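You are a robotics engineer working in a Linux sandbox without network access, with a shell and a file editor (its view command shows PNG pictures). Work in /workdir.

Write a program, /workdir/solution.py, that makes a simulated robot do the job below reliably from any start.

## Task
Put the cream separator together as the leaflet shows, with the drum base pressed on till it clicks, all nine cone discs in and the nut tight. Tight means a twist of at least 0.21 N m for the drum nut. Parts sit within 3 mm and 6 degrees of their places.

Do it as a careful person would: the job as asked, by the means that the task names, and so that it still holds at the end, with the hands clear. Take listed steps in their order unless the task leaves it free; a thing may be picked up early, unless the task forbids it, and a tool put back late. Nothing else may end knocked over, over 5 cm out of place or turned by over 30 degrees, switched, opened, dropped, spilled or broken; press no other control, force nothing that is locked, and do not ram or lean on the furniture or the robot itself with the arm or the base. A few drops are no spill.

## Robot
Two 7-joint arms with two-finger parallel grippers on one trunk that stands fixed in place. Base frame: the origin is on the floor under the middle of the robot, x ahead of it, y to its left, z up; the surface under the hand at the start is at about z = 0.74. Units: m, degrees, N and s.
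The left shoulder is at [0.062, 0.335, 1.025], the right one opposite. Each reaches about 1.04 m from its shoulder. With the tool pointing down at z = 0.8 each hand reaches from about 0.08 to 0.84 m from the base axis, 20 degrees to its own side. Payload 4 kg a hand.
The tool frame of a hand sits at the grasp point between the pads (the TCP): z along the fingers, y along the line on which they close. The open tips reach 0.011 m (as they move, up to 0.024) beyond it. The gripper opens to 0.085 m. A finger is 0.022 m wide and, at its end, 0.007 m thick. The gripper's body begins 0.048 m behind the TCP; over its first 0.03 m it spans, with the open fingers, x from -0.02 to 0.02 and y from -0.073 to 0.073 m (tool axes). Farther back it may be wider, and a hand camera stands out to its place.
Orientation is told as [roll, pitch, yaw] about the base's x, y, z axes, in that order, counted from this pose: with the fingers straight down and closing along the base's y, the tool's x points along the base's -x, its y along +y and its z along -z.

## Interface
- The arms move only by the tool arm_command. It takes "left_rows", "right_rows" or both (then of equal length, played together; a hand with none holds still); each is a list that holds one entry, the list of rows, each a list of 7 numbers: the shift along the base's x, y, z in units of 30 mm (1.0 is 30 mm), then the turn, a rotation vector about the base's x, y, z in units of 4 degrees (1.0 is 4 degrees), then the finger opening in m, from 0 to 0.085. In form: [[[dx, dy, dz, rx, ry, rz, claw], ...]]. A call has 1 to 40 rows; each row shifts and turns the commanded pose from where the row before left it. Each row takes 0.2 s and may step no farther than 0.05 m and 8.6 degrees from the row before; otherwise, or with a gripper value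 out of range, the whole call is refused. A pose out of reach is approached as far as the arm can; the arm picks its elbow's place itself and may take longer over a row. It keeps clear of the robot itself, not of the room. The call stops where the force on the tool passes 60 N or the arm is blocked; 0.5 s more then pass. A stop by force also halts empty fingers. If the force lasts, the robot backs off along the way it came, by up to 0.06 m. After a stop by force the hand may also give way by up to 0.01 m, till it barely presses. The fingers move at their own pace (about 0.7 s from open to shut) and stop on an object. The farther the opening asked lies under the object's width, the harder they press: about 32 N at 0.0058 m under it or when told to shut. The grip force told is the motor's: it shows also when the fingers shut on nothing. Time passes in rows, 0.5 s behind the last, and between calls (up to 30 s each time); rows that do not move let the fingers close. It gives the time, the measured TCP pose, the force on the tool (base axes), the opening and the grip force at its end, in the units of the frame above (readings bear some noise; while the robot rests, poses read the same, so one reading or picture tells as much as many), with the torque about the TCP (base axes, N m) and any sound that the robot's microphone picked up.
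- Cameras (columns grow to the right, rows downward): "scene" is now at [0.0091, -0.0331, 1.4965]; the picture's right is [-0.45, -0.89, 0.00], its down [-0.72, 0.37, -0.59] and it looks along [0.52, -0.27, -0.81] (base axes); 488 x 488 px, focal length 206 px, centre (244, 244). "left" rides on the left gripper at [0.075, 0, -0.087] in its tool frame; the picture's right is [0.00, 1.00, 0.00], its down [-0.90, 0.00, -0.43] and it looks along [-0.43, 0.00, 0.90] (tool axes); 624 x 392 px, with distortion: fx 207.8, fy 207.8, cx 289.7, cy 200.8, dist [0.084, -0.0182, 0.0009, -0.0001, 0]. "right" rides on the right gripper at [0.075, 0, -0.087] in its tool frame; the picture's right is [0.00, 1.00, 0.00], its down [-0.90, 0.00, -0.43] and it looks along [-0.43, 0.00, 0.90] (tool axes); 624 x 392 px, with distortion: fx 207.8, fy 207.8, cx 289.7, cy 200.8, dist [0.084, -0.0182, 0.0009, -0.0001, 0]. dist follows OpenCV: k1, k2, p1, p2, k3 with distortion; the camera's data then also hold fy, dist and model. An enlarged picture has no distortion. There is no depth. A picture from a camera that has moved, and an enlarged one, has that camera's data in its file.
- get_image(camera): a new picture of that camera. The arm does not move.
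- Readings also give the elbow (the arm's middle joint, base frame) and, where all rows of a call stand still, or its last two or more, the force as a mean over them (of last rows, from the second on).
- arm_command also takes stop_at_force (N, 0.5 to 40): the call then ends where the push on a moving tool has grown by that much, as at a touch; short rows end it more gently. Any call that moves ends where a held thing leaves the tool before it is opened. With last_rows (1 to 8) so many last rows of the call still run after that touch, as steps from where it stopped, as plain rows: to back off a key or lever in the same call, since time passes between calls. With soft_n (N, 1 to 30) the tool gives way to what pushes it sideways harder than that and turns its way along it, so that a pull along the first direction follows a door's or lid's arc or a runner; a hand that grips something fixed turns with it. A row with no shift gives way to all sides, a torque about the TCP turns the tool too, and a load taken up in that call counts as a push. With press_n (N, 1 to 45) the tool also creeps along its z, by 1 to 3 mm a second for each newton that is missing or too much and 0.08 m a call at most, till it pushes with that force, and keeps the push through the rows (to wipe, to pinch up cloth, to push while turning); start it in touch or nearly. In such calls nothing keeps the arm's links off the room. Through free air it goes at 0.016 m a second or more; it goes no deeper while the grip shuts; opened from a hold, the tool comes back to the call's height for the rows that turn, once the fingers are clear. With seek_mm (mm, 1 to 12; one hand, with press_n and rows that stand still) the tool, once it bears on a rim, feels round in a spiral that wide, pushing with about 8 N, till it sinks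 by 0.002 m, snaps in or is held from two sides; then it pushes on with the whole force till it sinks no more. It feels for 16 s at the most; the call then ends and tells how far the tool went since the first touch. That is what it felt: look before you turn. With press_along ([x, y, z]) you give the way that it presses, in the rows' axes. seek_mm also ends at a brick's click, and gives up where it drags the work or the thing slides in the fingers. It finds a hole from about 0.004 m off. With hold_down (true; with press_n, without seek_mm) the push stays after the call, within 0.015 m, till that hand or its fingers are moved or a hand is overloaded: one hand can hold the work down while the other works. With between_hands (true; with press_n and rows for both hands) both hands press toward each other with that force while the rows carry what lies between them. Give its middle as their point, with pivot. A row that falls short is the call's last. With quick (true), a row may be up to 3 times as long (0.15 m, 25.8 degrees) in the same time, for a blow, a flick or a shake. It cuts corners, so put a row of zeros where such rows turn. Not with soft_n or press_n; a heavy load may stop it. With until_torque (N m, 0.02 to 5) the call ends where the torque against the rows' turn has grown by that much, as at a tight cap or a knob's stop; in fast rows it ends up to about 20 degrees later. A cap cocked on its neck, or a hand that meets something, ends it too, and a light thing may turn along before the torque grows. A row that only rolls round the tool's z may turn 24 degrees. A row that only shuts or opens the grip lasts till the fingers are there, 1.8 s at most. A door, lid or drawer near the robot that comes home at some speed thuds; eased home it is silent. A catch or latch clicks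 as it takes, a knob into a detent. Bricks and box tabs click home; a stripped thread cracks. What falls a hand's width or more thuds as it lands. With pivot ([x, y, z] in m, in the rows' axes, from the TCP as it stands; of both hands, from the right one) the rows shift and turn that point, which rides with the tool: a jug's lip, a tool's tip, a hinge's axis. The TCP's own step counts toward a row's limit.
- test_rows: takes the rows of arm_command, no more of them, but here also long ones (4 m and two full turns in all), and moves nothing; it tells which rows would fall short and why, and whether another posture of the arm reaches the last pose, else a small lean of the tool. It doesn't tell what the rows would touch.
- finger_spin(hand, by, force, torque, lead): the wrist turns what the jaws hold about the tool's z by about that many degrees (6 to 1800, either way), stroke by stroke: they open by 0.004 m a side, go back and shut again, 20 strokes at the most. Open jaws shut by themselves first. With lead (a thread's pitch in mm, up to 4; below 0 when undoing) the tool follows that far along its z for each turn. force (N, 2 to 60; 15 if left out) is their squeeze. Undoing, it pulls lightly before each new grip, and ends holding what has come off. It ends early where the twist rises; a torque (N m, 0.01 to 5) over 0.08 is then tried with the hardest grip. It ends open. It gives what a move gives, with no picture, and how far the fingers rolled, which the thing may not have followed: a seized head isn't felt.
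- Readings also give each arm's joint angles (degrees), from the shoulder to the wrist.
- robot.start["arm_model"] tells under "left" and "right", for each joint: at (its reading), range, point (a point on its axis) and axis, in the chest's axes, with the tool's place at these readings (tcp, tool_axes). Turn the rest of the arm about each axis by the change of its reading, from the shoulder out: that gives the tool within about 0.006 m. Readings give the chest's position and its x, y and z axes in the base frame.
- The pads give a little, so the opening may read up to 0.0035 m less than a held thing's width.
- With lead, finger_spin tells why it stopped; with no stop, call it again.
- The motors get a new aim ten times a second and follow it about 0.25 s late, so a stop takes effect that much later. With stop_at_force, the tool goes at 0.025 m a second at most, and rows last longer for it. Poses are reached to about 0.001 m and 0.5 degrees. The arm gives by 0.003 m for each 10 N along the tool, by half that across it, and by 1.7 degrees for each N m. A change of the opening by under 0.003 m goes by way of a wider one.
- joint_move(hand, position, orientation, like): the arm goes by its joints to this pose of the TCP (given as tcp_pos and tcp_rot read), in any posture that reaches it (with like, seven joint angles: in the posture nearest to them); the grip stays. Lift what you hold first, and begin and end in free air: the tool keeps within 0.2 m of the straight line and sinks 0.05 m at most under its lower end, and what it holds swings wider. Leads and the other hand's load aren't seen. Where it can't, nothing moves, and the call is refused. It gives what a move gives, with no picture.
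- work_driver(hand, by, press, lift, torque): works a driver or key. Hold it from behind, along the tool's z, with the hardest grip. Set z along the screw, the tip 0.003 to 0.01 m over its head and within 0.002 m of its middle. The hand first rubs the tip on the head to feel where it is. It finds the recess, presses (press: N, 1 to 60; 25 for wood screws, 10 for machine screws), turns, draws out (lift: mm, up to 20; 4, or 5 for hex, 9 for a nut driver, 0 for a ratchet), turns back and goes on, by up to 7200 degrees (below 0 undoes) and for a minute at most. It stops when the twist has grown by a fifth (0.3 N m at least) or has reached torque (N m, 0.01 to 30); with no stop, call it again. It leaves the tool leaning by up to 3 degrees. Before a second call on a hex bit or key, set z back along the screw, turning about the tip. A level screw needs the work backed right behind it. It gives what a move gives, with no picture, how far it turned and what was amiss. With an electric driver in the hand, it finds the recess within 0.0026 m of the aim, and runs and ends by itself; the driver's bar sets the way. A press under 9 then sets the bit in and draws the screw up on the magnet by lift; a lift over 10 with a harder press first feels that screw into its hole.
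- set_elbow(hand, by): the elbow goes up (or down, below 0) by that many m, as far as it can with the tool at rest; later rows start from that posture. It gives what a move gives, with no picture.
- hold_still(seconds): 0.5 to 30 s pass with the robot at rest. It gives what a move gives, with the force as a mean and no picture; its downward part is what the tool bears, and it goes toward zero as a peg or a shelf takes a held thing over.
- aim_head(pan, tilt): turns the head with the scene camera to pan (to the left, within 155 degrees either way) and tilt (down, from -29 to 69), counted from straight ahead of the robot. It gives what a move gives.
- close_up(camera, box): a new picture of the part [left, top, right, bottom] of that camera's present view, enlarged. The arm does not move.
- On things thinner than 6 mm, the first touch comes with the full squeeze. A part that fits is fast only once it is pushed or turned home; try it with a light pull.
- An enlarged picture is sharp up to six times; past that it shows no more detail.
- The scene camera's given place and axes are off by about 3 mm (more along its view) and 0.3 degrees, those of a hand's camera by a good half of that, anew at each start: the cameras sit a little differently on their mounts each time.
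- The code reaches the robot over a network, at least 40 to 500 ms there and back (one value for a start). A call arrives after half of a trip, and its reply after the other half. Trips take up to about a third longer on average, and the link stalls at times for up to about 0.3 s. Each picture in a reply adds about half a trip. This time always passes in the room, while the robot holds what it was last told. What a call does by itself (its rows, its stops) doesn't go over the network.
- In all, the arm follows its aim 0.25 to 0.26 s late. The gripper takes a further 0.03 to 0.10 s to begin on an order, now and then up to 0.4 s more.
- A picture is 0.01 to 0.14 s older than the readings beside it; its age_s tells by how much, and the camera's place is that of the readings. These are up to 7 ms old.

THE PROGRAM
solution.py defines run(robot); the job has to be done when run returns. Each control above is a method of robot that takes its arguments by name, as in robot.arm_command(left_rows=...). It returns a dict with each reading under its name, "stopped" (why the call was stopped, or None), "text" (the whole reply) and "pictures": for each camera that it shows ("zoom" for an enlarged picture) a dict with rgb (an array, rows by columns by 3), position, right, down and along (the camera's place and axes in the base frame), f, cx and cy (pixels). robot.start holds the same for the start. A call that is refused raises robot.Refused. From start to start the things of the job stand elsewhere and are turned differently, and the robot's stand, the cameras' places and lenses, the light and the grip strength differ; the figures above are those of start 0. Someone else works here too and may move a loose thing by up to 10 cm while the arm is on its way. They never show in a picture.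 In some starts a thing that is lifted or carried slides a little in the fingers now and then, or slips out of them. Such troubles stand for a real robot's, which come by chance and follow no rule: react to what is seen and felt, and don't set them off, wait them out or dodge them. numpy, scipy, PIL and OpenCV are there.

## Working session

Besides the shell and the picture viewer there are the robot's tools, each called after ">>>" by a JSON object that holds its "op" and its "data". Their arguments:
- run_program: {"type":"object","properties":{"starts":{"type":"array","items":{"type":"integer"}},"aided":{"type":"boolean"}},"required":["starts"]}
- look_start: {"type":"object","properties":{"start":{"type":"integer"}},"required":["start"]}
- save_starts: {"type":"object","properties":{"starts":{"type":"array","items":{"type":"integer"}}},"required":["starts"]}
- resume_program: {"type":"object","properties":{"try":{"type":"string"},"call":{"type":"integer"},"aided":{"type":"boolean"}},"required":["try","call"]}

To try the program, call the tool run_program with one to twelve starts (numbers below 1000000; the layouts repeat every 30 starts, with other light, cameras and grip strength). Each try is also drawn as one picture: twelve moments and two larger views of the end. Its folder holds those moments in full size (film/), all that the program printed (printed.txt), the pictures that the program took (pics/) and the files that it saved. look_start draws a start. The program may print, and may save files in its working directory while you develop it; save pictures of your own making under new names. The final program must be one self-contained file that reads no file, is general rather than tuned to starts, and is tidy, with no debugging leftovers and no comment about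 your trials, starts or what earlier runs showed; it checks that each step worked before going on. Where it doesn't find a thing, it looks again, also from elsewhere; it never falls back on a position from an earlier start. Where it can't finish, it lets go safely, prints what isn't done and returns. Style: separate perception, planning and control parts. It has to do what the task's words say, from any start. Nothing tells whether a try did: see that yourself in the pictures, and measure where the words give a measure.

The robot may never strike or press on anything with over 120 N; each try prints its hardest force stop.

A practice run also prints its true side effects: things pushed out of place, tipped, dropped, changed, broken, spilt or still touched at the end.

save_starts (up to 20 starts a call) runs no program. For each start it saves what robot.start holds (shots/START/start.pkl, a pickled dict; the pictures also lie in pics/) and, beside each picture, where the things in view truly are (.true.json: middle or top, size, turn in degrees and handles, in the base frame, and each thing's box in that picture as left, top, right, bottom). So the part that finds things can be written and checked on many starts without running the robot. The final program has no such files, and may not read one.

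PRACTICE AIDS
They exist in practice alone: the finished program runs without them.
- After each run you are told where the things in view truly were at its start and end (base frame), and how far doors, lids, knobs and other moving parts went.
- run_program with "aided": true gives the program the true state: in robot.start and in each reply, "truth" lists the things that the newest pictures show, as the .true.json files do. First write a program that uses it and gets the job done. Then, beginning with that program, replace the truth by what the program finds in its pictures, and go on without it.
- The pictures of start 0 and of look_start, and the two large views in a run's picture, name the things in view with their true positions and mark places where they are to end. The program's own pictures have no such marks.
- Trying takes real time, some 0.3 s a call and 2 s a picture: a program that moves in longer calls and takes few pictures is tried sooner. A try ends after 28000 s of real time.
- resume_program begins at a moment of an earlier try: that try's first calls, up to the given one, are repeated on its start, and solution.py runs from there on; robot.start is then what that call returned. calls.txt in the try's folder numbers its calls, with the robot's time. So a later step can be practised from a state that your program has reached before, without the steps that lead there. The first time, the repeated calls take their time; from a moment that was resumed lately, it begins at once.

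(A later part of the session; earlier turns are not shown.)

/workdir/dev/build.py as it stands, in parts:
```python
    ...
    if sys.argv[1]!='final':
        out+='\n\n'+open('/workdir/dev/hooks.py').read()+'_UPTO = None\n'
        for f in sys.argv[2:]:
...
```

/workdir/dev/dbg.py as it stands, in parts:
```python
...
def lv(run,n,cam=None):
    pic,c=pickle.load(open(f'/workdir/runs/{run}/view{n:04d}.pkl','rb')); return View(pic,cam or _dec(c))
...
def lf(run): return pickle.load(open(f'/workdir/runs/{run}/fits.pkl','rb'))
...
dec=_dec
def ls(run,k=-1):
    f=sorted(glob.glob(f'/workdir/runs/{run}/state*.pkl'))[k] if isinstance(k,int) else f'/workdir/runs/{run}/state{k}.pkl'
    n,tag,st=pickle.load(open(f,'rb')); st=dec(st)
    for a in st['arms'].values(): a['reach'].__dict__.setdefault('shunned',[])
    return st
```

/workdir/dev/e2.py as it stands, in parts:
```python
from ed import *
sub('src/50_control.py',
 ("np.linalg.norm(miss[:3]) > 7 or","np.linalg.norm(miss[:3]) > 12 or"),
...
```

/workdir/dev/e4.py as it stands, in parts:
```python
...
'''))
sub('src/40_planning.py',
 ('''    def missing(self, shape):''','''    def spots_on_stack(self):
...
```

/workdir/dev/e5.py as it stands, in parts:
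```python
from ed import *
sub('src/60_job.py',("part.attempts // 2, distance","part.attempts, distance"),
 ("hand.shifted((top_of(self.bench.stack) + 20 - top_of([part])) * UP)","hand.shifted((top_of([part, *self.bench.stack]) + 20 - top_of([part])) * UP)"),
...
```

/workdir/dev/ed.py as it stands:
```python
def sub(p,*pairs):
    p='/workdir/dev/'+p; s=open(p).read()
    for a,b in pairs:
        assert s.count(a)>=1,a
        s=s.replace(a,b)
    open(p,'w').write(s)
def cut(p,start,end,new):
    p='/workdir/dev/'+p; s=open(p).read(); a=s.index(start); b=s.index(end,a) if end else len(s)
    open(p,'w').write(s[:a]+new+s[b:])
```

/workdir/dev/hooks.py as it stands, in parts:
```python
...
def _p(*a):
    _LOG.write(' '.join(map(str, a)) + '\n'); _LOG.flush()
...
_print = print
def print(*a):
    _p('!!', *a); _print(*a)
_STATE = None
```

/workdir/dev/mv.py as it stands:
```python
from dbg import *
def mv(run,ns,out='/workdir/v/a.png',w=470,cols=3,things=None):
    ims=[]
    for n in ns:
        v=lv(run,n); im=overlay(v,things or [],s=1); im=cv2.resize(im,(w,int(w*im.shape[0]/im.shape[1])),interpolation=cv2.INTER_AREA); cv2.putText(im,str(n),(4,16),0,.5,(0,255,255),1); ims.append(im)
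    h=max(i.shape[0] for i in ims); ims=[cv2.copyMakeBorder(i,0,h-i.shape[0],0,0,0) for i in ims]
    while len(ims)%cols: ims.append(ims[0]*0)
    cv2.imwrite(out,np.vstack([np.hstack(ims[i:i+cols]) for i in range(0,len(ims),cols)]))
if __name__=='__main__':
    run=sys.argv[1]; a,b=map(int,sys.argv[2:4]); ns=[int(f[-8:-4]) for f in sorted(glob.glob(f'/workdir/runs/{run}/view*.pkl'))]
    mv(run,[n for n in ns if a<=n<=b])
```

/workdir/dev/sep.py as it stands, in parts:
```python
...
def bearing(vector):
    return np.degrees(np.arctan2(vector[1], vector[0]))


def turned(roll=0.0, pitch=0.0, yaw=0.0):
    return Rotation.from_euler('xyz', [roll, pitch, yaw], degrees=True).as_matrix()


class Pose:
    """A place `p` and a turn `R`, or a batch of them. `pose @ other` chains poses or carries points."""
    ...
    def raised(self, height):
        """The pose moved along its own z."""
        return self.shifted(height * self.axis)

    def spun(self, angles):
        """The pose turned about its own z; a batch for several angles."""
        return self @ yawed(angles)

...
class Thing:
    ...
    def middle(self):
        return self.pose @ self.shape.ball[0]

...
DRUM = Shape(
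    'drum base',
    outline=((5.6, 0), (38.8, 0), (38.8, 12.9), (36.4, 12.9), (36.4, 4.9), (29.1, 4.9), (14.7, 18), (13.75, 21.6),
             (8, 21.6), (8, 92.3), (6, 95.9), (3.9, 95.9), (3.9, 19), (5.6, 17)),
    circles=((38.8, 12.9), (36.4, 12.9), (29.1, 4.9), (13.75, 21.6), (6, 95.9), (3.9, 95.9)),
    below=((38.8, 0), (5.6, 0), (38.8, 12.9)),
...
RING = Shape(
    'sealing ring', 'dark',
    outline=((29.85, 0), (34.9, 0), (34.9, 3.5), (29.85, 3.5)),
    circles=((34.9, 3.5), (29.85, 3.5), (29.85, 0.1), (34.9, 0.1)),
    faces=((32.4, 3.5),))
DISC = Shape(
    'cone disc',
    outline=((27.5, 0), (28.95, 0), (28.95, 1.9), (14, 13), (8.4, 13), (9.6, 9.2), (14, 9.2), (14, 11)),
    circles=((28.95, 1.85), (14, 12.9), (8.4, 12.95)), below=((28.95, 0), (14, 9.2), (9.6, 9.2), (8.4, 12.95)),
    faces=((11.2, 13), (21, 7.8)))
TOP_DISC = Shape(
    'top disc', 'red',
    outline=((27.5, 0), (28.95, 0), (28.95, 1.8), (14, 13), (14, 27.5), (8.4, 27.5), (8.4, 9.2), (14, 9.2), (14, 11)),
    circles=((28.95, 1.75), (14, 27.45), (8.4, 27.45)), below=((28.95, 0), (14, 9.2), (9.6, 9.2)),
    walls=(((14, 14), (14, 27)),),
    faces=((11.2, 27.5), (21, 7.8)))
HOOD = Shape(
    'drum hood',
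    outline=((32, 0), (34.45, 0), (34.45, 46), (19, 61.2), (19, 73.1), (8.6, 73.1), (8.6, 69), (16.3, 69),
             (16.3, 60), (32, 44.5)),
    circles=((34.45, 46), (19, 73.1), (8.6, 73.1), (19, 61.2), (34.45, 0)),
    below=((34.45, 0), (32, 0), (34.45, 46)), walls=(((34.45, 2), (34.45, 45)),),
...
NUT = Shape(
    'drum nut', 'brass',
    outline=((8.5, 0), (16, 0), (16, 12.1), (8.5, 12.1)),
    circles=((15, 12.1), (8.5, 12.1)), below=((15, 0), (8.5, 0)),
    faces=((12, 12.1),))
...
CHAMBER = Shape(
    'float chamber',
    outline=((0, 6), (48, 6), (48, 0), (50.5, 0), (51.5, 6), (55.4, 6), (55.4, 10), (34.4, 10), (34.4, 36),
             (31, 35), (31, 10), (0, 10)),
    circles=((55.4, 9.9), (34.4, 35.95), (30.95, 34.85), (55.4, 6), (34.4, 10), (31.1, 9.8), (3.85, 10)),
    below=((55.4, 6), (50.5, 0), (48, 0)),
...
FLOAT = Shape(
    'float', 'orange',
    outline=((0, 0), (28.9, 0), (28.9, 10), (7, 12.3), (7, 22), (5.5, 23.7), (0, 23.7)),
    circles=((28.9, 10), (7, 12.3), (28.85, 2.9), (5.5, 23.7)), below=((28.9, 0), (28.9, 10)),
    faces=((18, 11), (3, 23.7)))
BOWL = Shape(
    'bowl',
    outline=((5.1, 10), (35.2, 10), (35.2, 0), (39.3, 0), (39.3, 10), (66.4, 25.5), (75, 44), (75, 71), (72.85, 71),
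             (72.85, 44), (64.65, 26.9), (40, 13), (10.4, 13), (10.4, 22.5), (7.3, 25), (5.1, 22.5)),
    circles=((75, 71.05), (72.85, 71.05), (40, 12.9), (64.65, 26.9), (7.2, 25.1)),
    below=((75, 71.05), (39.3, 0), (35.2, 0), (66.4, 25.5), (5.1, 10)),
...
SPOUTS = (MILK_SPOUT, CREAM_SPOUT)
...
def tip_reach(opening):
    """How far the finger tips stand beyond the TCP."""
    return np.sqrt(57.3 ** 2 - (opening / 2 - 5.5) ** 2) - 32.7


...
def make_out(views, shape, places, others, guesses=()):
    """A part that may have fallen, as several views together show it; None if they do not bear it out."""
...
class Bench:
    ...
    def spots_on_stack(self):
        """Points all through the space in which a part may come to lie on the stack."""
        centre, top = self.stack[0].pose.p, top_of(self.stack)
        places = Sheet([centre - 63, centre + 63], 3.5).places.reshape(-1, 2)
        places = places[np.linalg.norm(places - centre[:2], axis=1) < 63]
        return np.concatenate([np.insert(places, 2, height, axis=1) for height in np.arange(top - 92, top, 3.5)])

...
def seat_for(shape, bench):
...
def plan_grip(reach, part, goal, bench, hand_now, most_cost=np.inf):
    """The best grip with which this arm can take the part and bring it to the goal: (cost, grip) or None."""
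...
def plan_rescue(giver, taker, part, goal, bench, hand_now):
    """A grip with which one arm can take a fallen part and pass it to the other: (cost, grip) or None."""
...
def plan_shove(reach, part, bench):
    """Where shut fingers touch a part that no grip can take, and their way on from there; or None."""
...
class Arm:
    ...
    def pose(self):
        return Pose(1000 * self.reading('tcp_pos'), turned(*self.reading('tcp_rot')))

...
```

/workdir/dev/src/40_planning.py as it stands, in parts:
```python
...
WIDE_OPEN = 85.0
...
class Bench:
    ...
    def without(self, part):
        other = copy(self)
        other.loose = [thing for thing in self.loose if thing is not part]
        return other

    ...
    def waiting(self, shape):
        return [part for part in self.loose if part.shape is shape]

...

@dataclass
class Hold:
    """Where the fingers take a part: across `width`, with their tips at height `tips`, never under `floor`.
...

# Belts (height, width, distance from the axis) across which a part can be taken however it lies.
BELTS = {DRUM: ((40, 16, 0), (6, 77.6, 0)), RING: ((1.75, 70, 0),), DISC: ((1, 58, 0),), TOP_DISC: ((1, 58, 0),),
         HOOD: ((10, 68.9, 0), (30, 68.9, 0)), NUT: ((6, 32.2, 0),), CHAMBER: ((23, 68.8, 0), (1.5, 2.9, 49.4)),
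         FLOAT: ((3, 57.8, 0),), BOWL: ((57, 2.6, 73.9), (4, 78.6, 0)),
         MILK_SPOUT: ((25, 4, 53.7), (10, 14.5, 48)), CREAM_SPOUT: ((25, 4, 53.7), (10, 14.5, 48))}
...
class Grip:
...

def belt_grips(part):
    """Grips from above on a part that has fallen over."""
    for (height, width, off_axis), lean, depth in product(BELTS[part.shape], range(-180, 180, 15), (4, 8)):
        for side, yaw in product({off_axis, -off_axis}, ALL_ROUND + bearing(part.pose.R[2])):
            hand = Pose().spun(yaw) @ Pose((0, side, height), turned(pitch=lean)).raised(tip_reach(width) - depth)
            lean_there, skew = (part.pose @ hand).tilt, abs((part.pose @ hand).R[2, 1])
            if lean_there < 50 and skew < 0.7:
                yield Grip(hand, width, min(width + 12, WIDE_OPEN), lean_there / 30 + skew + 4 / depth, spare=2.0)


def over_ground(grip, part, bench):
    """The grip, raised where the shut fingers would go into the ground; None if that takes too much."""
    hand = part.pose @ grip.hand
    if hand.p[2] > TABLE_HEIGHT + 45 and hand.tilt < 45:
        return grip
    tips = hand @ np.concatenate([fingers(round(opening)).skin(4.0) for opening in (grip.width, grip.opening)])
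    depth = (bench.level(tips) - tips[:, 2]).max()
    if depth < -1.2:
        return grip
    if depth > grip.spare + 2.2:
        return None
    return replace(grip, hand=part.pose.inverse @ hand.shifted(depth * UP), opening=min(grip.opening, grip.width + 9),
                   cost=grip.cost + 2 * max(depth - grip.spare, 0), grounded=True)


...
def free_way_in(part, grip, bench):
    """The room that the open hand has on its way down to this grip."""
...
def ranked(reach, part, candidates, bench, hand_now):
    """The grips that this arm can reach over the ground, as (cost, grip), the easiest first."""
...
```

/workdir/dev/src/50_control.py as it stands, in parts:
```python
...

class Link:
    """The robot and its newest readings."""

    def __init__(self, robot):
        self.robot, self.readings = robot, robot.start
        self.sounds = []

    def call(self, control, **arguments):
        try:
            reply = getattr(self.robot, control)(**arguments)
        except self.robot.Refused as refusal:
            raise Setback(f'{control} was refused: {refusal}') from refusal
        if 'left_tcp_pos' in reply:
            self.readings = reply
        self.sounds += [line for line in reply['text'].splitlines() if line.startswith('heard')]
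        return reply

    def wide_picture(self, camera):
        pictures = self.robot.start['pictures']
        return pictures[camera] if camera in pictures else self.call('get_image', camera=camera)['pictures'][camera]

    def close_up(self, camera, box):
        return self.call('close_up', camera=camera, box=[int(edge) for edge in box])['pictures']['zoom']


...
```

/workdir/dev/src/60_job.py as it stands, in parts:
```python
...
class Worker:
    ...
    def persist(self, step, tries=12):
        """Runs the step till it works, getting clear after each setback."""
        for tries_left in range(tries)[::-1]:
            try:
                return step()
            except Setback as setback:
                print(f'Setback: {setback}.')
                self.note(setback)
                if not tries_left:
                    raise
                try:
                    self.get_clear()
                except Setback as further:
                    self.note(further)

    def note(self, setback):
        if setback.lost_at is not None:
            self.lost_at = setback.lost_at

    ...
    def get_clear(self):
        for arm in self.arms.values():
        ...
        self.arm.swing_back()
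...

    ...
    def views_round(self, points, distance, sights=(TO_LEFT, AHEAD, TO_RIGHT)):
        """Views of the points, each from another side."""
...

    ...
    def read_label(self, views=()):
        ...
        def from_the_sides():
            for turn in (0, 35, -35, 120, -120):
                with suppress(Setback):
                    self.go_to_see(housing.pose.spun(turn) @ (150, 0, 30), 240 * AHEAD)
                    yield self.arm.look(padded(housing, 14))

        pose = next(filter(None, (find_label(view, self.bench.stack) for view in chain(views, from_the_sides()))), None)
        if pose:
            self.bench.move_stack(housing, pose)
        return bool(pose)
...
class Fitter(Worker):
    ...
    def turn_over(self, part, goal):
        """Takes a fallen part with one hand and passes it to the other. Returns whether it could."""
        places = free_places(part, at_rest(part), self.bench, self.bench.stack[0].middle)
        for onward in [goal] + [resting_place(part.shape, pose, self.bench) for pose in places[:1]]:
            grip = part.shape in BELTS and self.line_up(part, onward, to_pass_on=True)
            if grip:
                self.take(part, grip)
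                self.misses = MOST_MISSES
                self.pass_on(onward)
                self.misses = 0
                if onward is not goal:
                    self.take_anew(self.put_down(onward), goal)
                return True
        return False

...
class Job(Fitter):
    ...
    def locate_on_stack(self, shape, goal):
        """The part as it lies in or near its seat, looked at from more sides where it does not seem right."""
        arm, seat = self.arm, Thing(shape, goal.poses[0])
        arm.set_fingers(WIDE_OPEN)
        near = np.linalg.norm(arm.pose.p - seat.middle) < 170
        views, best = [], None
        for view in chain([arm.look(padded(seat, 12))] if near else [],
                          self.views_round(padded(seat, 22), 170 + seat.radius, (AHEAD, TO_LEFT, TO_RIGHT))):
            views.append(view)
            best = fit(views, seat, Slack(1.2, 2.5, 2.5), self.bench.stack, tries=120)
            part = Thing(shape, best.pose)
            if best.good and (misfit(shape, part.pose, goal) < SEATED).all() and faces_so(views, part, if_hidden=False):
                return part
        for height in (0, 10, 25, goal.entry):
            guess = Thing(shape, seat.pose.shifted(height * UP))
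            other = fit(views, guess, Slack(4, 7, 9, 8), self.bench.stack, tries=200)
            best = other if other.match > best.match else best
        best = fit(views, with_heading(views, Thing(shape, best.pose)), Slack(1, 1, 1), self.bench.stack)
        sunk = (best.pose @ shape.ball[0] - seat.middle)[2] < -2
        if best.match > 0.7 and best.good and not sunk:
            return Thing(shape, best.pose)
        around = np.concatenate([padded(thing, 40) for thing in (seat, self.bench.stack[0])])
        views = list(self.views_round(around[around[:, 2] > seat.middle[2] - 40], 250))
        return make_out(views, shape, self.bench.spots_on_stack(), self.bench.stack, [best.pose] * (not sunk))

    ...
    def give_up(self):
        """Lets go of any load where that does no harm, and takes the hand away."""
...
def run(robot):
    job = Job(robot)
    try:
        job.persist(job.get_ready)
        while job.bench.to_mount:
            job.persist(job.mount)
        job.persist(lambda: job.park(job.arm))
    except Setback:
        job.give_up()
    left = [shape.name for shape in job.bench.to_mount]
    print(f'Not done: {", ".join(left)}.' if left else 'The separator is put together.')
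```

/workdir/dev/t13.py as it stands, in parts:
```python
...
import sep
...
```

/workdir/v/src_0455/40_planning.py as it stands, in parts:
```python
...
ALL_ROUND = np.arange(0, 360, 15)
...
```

```bash
cd /workdir/dev; python3 - <<'E'
from ed import *
sub('src/60_job.py',("        views = list(self.views_round(around[around[:, 2] > seat.middle[2] - 40], 250))\n","        views += self.views_round(around[around[:, 2] > seat.middle[2] - 40], 250)\n"))
E
cat > t16.py <<'E'
from mv import *
exec(open('t13.py').read().split('out=[]')[0])
for R,s,a,bb,tr in cases:
    st=ls(R,s); b=st['bench']; V=[lv(R,n) for n in a+bb]; t=time.time()
    p=make_out(V,DISC,b.spots_on_stack(),b.stack); print(R,s,f'{time.time()-t:.0f}s',p and ps(p.pose),flush=True)
    if not p: continue
    pickle.dump((p.pose.p,p.pose.R),open(f'/workdir/v/w_{R}_{s}.pkl','wb'))
    b.loose.append(p); goal=seat_for(DISC,b); A=st['arms']
    for g,k in (('left','right'),('right','left')):
        t=time.time(); r=plan_rescue(A[g]['reach'],A[k]['reach'],p,goal,b,A[g]['aim'])
        print('  ',g,'grip',plan_grip(A[g]['reach'],p,goal,b,A[g]['aim']),'rescue',r and (r[0],ps(p.pose@r[1].hand),r[1].width),'shove',(x:=plan_shove(A[g]['reach'],p,b)) and (ps(x[0]),x[1]),f'{time.time()-t:.0f}s')
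E
time python3 t16.py; grep -n "DROP\|checkpoint\|!!" /workdir/runs/022_start13/log.txt | cut -c1-150; python3 mv.py 022_start13 110 175
```

```text
022_start12 0125 24s None
022_start12 0173 19s (420.3,-152.1,837.4) tilt 108.6 hd 64.1
   left grip None rescue None shove None 2s
   right grip None rescue None shove None 2s
022_start12 0204 24s (420.3,-152.0,837.1) tilt 108.4 hd 64.3
   left grip None rescue None shove None 2s
   right grip None rescue None shove None 2s
021_start11 0101 23s (561.4,-252.8,840.7) tilt 28.8 hd -88.1
   left grip None rescue None shove None 1s
   right grip (np.float64(11.243726153221488), Grip(hand=<sep.Pose object at 0x7fa9692bd010>, width=58, opening=65, cost=np.float64(7.0), spare=3.1999999999999993, grounded=False)) rescue None shove ('(555.9,-224.9,880.7) tilt 0.0 hd 103.8', array([ -7.6,  31.1, -20. ])) 12s
40:== checkpoint 30 milk spout
46:!! DROP milk spout row 25 of 30 (482.7,-102.5,871.0 t0.0 h108.9)
48:!! Setback: the milk spout left the fingers.
50:== checkpoint 37 milk spout
83:== checkpoint 62 cream spout
91:!! DROP cream spout row 29 of 35 (480.7,-160.6,896.8 t0.0 h-138.8)
93:!! Setback: the cream spout left the fingers.
95:== checkpoint 71 cream spout
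160:== checkpoint 92 float chamber
166:!! DROP float chamber row 28 of 33 (508.5,-134.5,922.9 t0.0 h6.2)
168:!! Setback: the float chamber left the fingers.
170:== checkpoint 99 float chamber
264:!! Setback: no grip would take the float chamber.
267:== checkpoint 128 float chamber
307:!! Setback: no grip would take the float chamber.
310:== checkpoint 142 float chamber
363:!! Setback: the float chamber is out of reach.
364:== checkpoint 156 float chamber
367:!! Setback: the float chamber is out of reach.
368:== checkpoint 158 float chamber
371:!! Setback: the float chamber is out of reach.
372:== checkpoint 160 float chamber
375:!! Setback: the float chamber is out of reach.
376: !! GAVE UP float chamber
real	1m50.475s
user	2m16.800s
sys	0m4.949s
```

View /workdir/v/a.png

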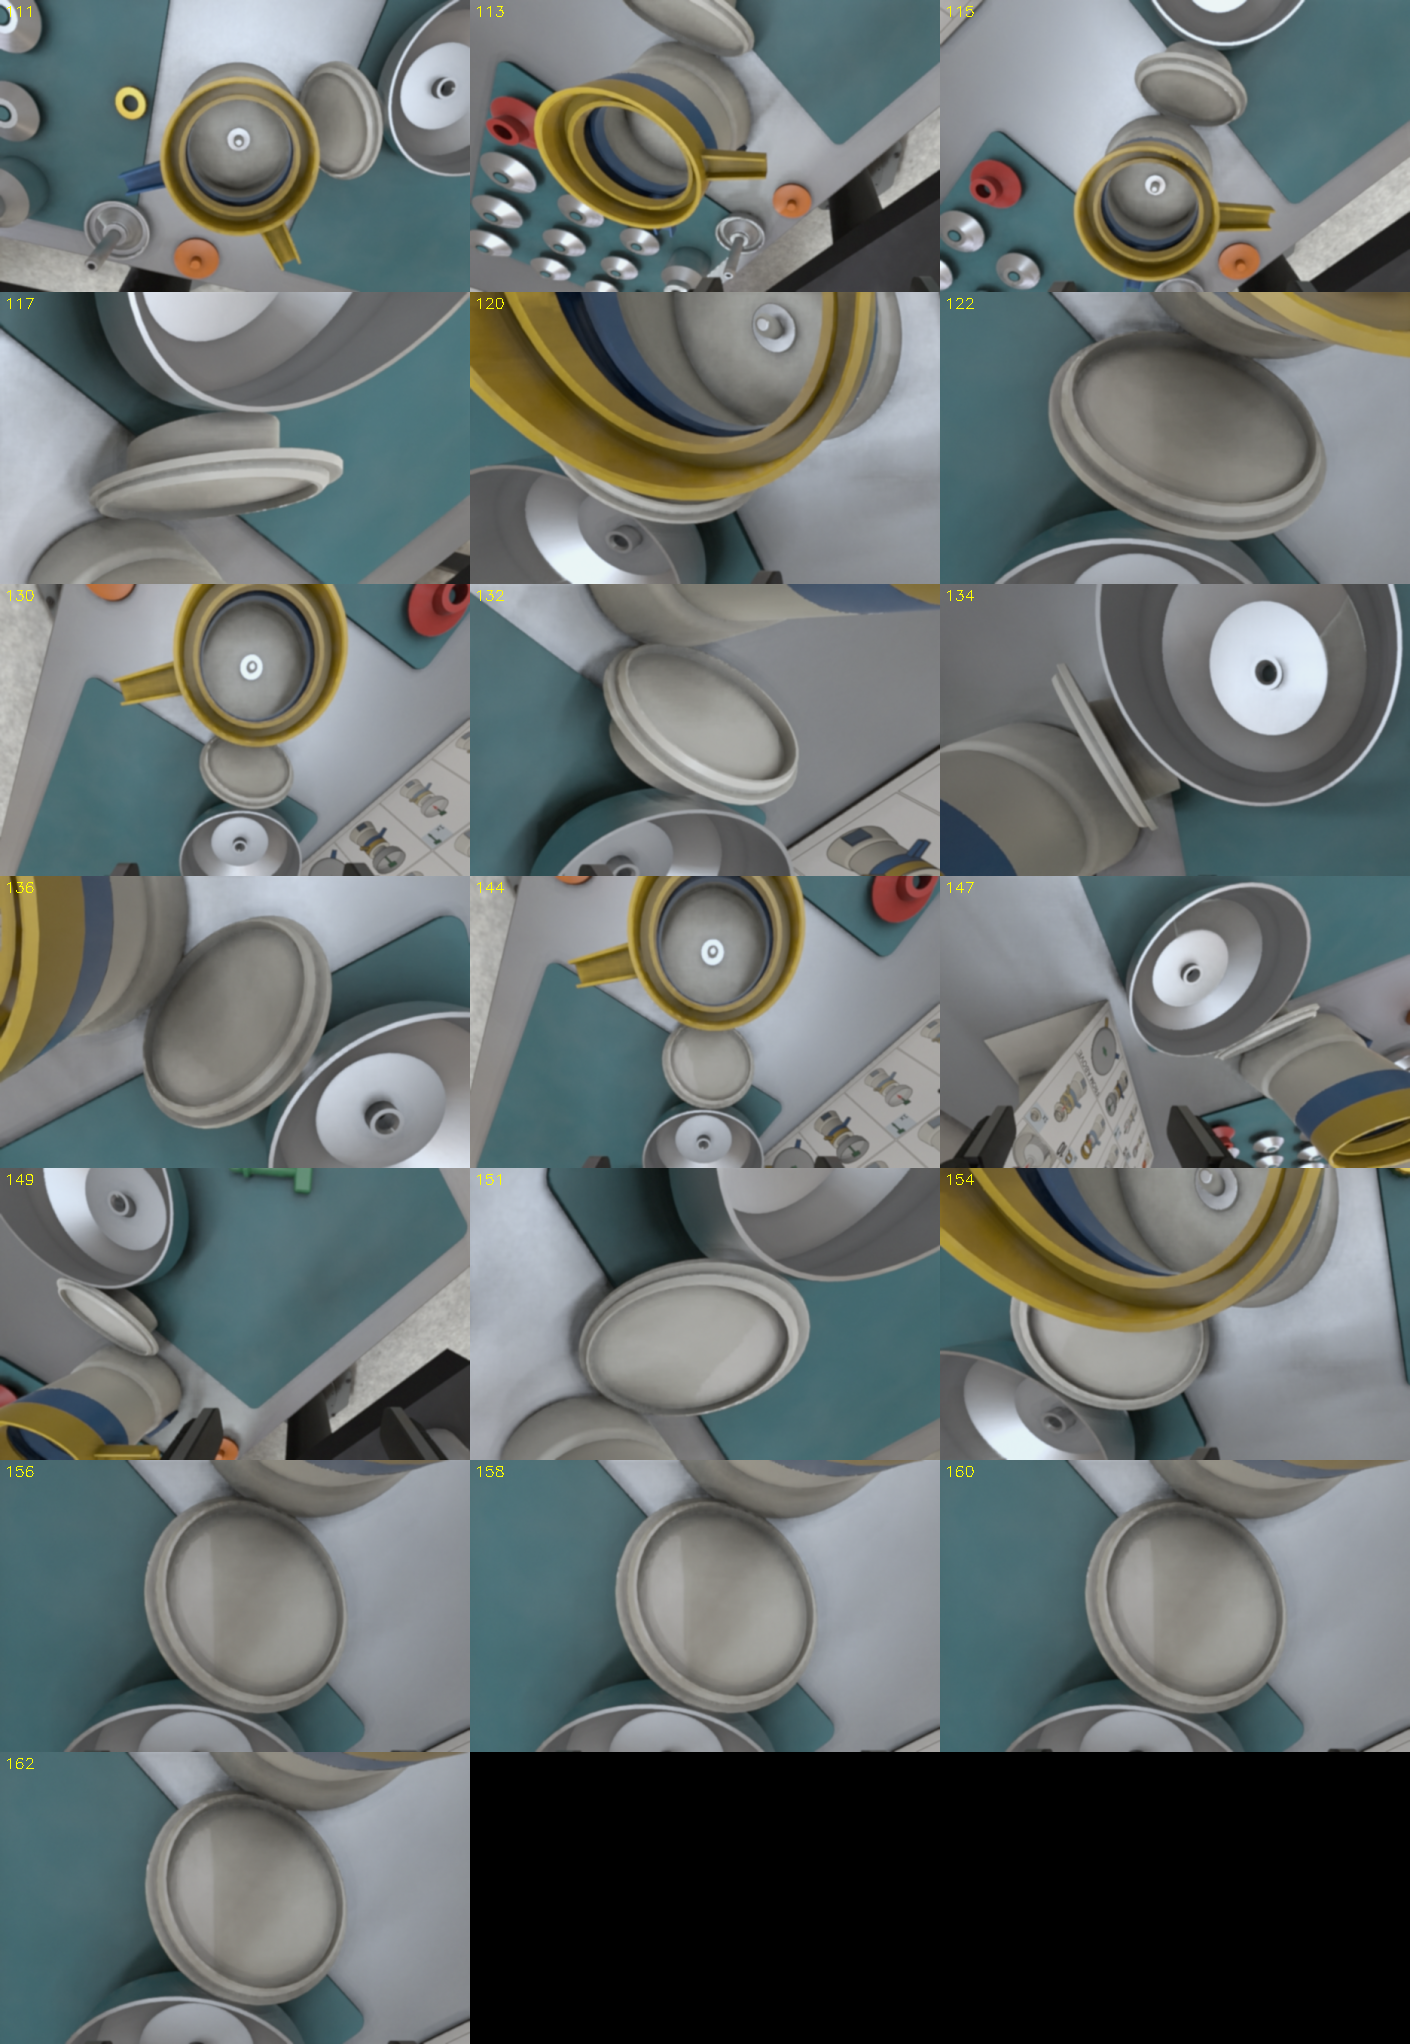

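```bash
cd /workdir/dev; python3 - <<'E'
from ed import *
cut('src/40_planning.py',"# Belts (height, width","@dataclass\nclass Grip",'''# Where else a part can be taken, however it lies: the height, the distance from the axis, the width,
# and how steep the line is on which the fingers close.
PINCHES = {
    DRUM: ((40, 0, 16, 0), (6, 0, 77.6, 0)),
    RING: ((1.75, 0, 70, 0), (1.75, 32.4, 3.5, 90)),
    **dict.fromkeys((DISC, TOP_DISC), ((1, 0, 58, 0), (2.8, 25.2, 3.6, 53))),
    HOOD: ((10, 0, 68.9, 0), (30, 0, 68.9, 0), (8, 32.4, 4, 0)),
    NUT: ((6, 0, 32.2, 0), (6, 12, 12.1, 90)),
    **dict.fromkeys(SPOUTS, ((25, 53.7, 4, 0), (10, 48, 14.5, 0))),
    CHAMBER: ((23, 0, 68.8, 0), (1.5, 49.4, 2.9, 0), (5, 49, 10, 90)),
    FLOAT: ((3, 0, 57.8, 0), (5.5, 22, 11, 90)),
    BOWL: ((57, 73.9, 2.6, 0), (4, 0, 78.6, 0))}


''')
cut('src/40_planning.py',"def belt_grips","def over_ground",'''def rescue_grips(part):
    """Grips from above on a part that has fallen over."""
    for (height, off_axis, width, slope), lean, depth in product(PINCHES[part.shape], range(-180, 180, 15), (4, 8)):
        for side in (1, -1) if off_axis else (1,):
            pinch = Pose((0, side * off_axis, height), turned(roll=side * slope) @ turned(pitch=lean))
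            hands = Pose().spun(ALL_ROUND + bearing(part.pose.R[2])) @ pinch.raised(tip_reach(width) - depth)
            for hand, there in zip(hands, part.pose @ hands):
                skew = abs(there.R[2, 1])
                if there.tilt < 55 and skew < 0.8:
                    opening = min(width + 12 + 2 * depth * skew * bool(slope), WIDE_OPEN)
                    yield Grip(hand, width, opening, there.tilt / 30 + skew + 4 / depth + bool(slope), spare=2.0)


''')
sub('src/40_planning.py',("belt_grips(part)","rescue_grips(part)"))
sub('src/60_job.py',("part.shape in BELTS","part.shape in PINCHES"))
E
cat > t17.py <<'E'
from mv import *
C=[]
for R,s in (('022_start12','0204'),('021_start11','0101')):
    st=ls(R,s); p=Thing(DISC,Pose(*pickle.load(open(f'/workdir/v/w_{R}_{s}.pkl','rb')))); st['bench'].loose.append(p); C.append((R,st,p))
for pose in [dec(f['pose']) for f in lf('022_start13') if f['views'][0] in (122,136,156) and len(f['views'])==1 and 'measure' in f['where']]:
    st=ls('022_start13','0160'); p=st['bench'].waiting(CHAMBER)[0]; p.pose=pose; C.append(('13',st,p))
for R,st,p in C:
    b=st['bench']; goal=seat_for(p.shape,b); A=st['arms']; print(R,ps(p.pose))
    for g,k in (('left','right'),('right','left')):
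        t=time.time(); r=plan_rescue(A[g]['reach'],A[k]['reach'],p,goal,b,A[g]['aim']); t=time.time()-t
        G=ranked(A[g]['reach'],p,rescue_grips(p),b.without(p),A[g]['aim']); F=[(round(c,1),x.width,round((p.pose@x.hand).tilt)) for c,x in G if free_way_in(p,x,b)>1.5]
        print('  ',g,'rescue',r and (round(r[0],1),ps(p.pose@r[1].hand),r[1].width),f'{t:.0f}s',len(G),len(F),[tuple(map(float,f)) for f in F[:4]],flush=True)
E
time python3 t17.py
```

```text
022_start12 (420.3,-152.0,837.1) tilt 108.4 hd 64.3
   left rescue (np.float64(2.9), '(396.3,-147.4,864.3) tilt 10.5 hd 127.3', 3.6) 3s 339 31 [(1.8, 3.6, 5.0), (1.9, 3.6, 11.0), (2.0, 3.6, 9.0), (2.0, 3.6, 9.0)]
   right rescue (np.float64(3.1), '(443.6,-166.5,858.6) tilt 9.3 hd -165.1', 3.6) 2s 536 57 [(2.1, 3.6, 5.0), (2.2, 3.6, 11.0), (2.2, 3.6, 11.0), (2.2, 3.6, 9.0)]
021_start11 (561.4,-252.8,840.7) tilt 28.8 hd -88.1
   left rescue None 1s 236 0 []
   right rescue None 9s 432 6 [(2.1, 58.0, 22.0), (2.5, 58.0, 22.0), (2.7, 58.0, 22.0), (2.8, 58.0, 22.0)]
13 (523.1,-163.2,793.0) tilt 116.1 hd 110.7
   left rescue None 1s 226 0 []
   right rescue (np.float64(3.9), '(515.8,-201.6,843.8) tilt 26.1 hd -151.9', 10) 1s 829 134 [(3.4, 10.0, 26.0), (3.4, 10.0, 26.0), (3.4, 10.0, 26.0), (3.4, 10.0, 26.0)]
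13 (537.0,-163.4,790.7) tilt 123.4 hd 114.1
   left rescue None 1s 277 0 []
   right rescue (np.float64(4.7), '(531.1,-205.6,840.8) tilt 36.3 hd 7.2', 10) 1s 800 56 [(3.8, 10.0, 33.0), (3.8, 10.0, 33.0), (3.8, 10.0, 33.0), (3.8, 10.0, 36.0)]
13 (543.2,-174.8,789.7) tilt 142.9 hd 89.7
   left rescue None 1s 475 0 []
   right rescue None 2s 967 0 []
real	0m41.314s
user	0m41.436s
sys	0m0.068s
```

```bash
cd /workdir/dev; sed -n '/^_STATE = None/,$p' hooks.py; python3 - <<'E'
from ed import *
sub('src/50_control.py',('''class Link:
''','''TROUBLES = (Setback, ValueError, cv2.error)  # a picture or a fit that makes no sense is a setback too


class Link:
'''))
sub('src/60_job.py',
('''            except Setback as setback:
                print(''','''            except TROUBLES as setback:
                print('''),
("                except Setback as further:","                except TROUBLES as further:"),
("        if setback.lost_at is not None:","        if getattr(setback, 'lost_at', None) is not None:"),
('''        with suppress(Setback):
            self.get_clear()
        if self.arm.load:
            with suppress(Setback):
                self.persist(self.put_back, tries=2)
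        with suppress(Setback):
''','''        with suppress(*TROUBLES):
            self.get_clear()
        if self.arm.load:
            with suppress(*TROUBLES):
                self.persist(self.put_back, tries=2)
        with suppress(*TROUBLES):
'''),
('''    except Setback:
        job.give_up()''','''    except TROUBLES:
        job.give_up()'''))
sub('hooks.py',("    _p('!!', *a); _print(*a)","    _p('!!', *a); _print(*a)\n    if _sys.exc_info()[0] not in (None, Setback): _p(_tb.format_exc()); _print('EXCEPTION')"))
E
python3 build.py dev; python3 -c "import ast;ast.parse(open('/workdir/solution.py').read())"
```

```text
_STATE = None
```

>>> {"op": "run_program", "data": {"starts": [14,15,16,17]}}

```text
start 14: the program ran to its end; ended at 1017 s after 392 calls; force stops 0; side effects: none; picture: runs/023_start14/film.png
truly, at the start (base frame, m): separator base middle [0.458, -0.28, 0.794], turned -92.0 degrees; sealing ring middle [0.314, 0.125, 0.759], turned -90.0 degrees; cone disc middle [0.399, 0.125, 0.771], turned -90.0 degrees; cone disc middle [0.399, 0.037, 0.771], turned -90.0 degrees; cone disc middle [0.399, -0.051, 0.771], turned -90.0 degrees; cone disc middle [0.485, 0.125, 0.771], turned -90.0 degrees; cone disc middle [0.485, 0.037, 0.771], turned -90.0 degrees; cone disc middle [0.485, -0.051, 0.771], turned -90.0 degrees; cone disc middle [0.57, 0.125, 0.771], turned -90.0 degrees; cone disc middle [0.57, 0.037, 0.771], turned -90.0 degrees; cone disc middle [0.57, -0.051, 0.771], turned -90.0 degrees; top disc middle [0.57, -0.139, 0.779], turned -90.0 degrees; drum hood middle [0.313, -0.336, 0.777], turned -110.0 degrees; milk spout middle [0.339, -0.496, 0.764], turned 129.0 degrees; cream spout middle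 [0.489, -0.842, 0.756], turned 1.0 degrees; float chamber middle [0.661, -0.651, 0.763], turned -43.0 degrees
truly, at the end (base frame, m): separator base middle [0.458, -0.28, 0.794], turned -92.0 degrees; sealing ring middle [0.459, -0.28, 0.808], turned -92.0 degrees; cone disc middle [0.458, -0.28, 0.848], turned -96.0 degrees; cone disc middle [0.459, -0.28, 0.836], turned -90.0 degrees; cone disc middle [0.459, -0.281, 0.824], turned -93.0 degrees; cone disc middle [0.458, -0.281, 0.844], turned -90.0 degrees; cone disc middle [0.458, -0.28, 0.832], turned -92.0 degrees; cone disc middle [0.459, -0.281, 0.82], turned -93.0 degrees; cone disc middle [0.458, -0.28, 0.852], turned -90.0 degrees; cone disc middle [0.459, -0.28, 0.84], turned -91.0 degrees; cone disc middle [0.459, -0.28, 0.828], turned -92.0 degrees; top disc middle [0.459, -0.28, 0.864], turned -91.0 degrees; drum hood middle [0.458, -0.281, 0.846], turned -111.0 degrees; milk spout middle [0.444, -0.261, 0.859], turned -140.0 degrees; cream spout middle [0.444, -0.298, 0.885], turned -41.0 degrees; float chamber middle [0.459, -0.279, 0.913], turned -43.0 degrees
Setback: the fingers missed the plug.
Setback: the plug is not where it was.
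The separator is put together.

start 15: the program ran to its end; ended at 1073 s after 368 calls; force stops 0; side effects: none; picture: runs/023_start15/film.png
truly, at the start (base frame, m): separator base middle [0.467, -0.292, 0.794], turned -90.0 degrees; sealing ring middle [0.309, 0.135, 0.759], turned -88.0 degrees; cone disc middle [0.395, 0.137, 0.771], turned -88.0 degrees; cone disc middle [0.397, 0.049, 0.771], turned -88.0 degrees; cone disc middle [0.399, -0.039, 0.771], turned -88.0 degrees; cone disc middle [0.48, 0.139, 0.771], turned -88.0 degrees; cone disc middle [0.482, 0.051, 0.771], turned -88.0 degrees; cone disc middle [0.485, -0.037, 0.771], turned -88.0 degrees; cone disc middle [0.565, 0.142, 0.771], turned -88.0 degrees; cone disc middle [0.568, 0.054, 0.771], turned -88.0 degrees; cone disc middle [0.57, -0.034, 0.771], turned -88.0 degrees; top disc middle [0.572, -0.122, 0.779], turned -88.0 degrees; drum hood middle [0.277, 0.008, 0.785], turned -136.0 degrees; milk spout middle [0.296, -0.463, 0.764], turned -173.0 degrees; cream spout middle [0.393, -0.811, 0.761], turned -3.0 degrees; float chamber middle [0.56, -0.802, 0.763], turned 180.0 degrees
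truly, at the end (base frame, m): separator base middle [0.467, -0.292, 0.794], turned -90.0 degrees; sealing ring middle [0.468, -0.292, 0.808], turned -89.0 degrees; cone disc middle [0.467, -0.292, 0.848], turned -80.0 degrees; cone disc middle [0.467, -0.292, 0.836], turned -88.0 degrees; cone disc middle [0.468, -0.292, 0.824], turned -89.0 degrees; cone disc middle [0.467, -0.292, 0.844], turned -88.0 degrees; cone disc middle [0.468, -0.292, 0.832], turned -89.0 degrees; cone disc middle [0.467, -0.292, 0.82], turned -89.0 degrees; cone disc middle [0.467, -0.292, 0.852], turned -86.0 degrees; cone disc middle [0.467, -0.292, 0.84], turned -88.0 degrees; cone disc middle [0.467, -0.292, 0.828], turned -89.0 degrees; top disc middle [0.468, -0.293, 0.864], turned -83.0 degrees; drum hood middle [0.468, -0.293, 0.846], turned -137.0 degrees; milk spout middle [0.453, -0.274, 0.859], turned -141.0 degrees; cream spout middle [0.453, -0.31, 0.885], turned -40.0 degrees; float chamber middle [0.468, -0.292, 0.913], turned 180.0 degrees
Setback: the milk spout is not where it was.
The separator is put together.

start 16: the program ran to its end; ended at 1355 s after 483 calls; force stops 0; side effects: none; picture: runs/023_start16/film.png
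truly, at the start (base frame, m): separator base middle [0.552, -0.182, 0.794], turned -90.0 degrees; sealing ring middle [0.402, 0.215, 0.759], turned -85.0 degrees; cone disc middle [0.487, 0.222, 0.771], turned -85.0 degrees; cone disc middle [0.494, 0.134, 0.771], turned -85.0 degrees; cone disc middle [0.501, 0.047, 0.771], turned -85.0 degrees; cone disc middle [0.572, 0.229, 0.771], turned -85.0 degrees; cone disc middle [0.579, 0.141, 0.771], turned -85.0 degrees; cone disc middle [0.586, 0.053, 0.771], turned -85.0 degrees; cone disc middle [0.657, 0.236, 0.771], turned -85.0 degrees; cone disc middle [0.664, 0.148, 0.771], turned -85.0 degrees; cone disc middle [0.671, 0.06, 0.771], turned -85.0 degrees; top disc middle [0.678, -0.027, 0.779], turned -85.0 degrees; drum hood middle [0.396, -0.206, 0.777], turned -158.0 degrees; milk spout middle [0.402, -0.356, 0.764], turned -178.0 degrees; cream spout middle [0.42, -0.59, 0.764], turned 14.0 degrees; float chamber middle [0.728, -0.508, 0.764], turned 171.0 degrees
truly, at the end (base frame, m): separator base middle [0.552, -0.182, 0.794], turned -90.0 degrees; sealing ring middle [0.553, -0.182, 0.808], turned -84.0 degrees; cone disc middle [0.553, -0.182, 0.844], turned -92.0 degrees; cone disc middle [0.553, -0.182, 0.832], turned -91.0 degrees; cone disc middle [0.553, -0.182, 0.82], turned -93.0 degrees; cone disc middle [0.553, -0.182, 0.848], turned -75.0 degrees; cone disc middle [0.554, -0.181, 0.836], turned -90.0 degrees; cone disc middle [0.554, -0.182, 0.824], turned -92.0 degrees; cone disc middle [0.553, -0.182, 0.852], turned -91.0 degrees; cone disc middle [0.553, -0.182, 0.84], turned -74.0 degrees; cone disc middle [0.552, -0.182, 0.828], turned -92.0 degrees; top disc middle [0.553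, -0.182, 0.864], turned -85.0 degrees; drum hood middle [0.553, -0.181, 0.846], turned -158.0 degrees; milk spout middle [0.538, -0.163, 0.859], turned -141.0 degrees; cream spout middle [0.538, -0.2, 0.885], turned -40.0 degrees; float chamber middle [0.553, -0.182, 0.913], turned 171.0 degrees
Setback: the drum nut is not where it was.
Setback: the drum nut is not where it was.
Setback: the drum nut is not where it was.
The separator is put together.

start 17: the program ran to its end; ended at 1010 s after 377 calls; force stops 0; side effects: none; picture: runs/023_start17/film.png
truly, at the start (base frame, m): separator base middle [0.506, -0.071, 0.794], turned -91.0 degrees; sealing ring middle [0.364, 0.325, 0.759], turned -90.0 degrees; cone disc middle [0.449, 0.325, 0.771], turned -90.0 degrees; cone disc middle [0.449, 0.237, 0.771], turned -90.0 degrees; cone disc middle [0.449, 0.149, 0.771], turned -90.0 degrees; cone disc middle [0.535, 0.325, 0.771], turned -90.0 degrees; cone disc middle [0.535, 0.237, 0.771], turned -90.0 degrees; cone disc middle [0.535, 0.149, 0.771], turned -90.0 degrees; cone disc middle [0.62, 0.325, 0.771], turned -90.0 degrees; cone disc middle [0.62, 0.237, 0.771], turned -90.0 degrees; cone disc middle [0.62, 0.149, 0.771], turned -90.0 degrees; top disc middle [0.62, 0.061, 0.779], turned -90.0 degrees; drum hood middle [0.35, 0.132, 0.785], turned -163.0 degrees; milk spout middle [0.382, -0.256, 0.764], turned -2.0 degrees; cream spout middle [0.338, -0.495, 0.764], turned -34.0 degrees; float chamber middle [0.679, -0.433, 0.764], turned -105.0 degrees
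truly, at the end (base frame, m): separator base middle [0.506, -0.071, 0.794], turned -91.0 degrees; sealing ring middle [0.506, -0.072, 0.808], turned -93.0 degrees; cone disc middle [0.506, -0.071, 0.848], turned -87.0 degrees; cone disc middle [0.506, -0.072, 0.836], turned -92.0 degrees; cone disc middle [0.506, -0.071, 0.824], turned -89.0 degrees; cone disc middle [0.506, -0.072, 0.844], turned -92.0 degrees; cone disc middle [0.506, -0.072, 0.832], turned -92.0 degrees; cone disc middle [0.507, -0.071, 0.82], turned -92.0 degrees; cone disc middle [0.506, -0.071, 0.852], turned -92.0 degrees; cone disc middle [0.507, -0.071, 0.84], turned -92.0 degrees; cone disc middle [0.507, -0.071, 0.828], turned -92.0 degrees; top disc middle [0.507, -0.071, 0.864], turned -93.0 degrees; drum hood middle [0.507, -0.071, 0.846], turned -165.0 degrees; milk spout middle [0.491, -0.054, 0.859], turned -141.0 degrees; cream spout middle [0.491, -0.089, 0.885], turned -42.0 degrees; float chamber middle [0.506, -0.071, 0.913], turned -107.0 degrees
The separator is put together.
```

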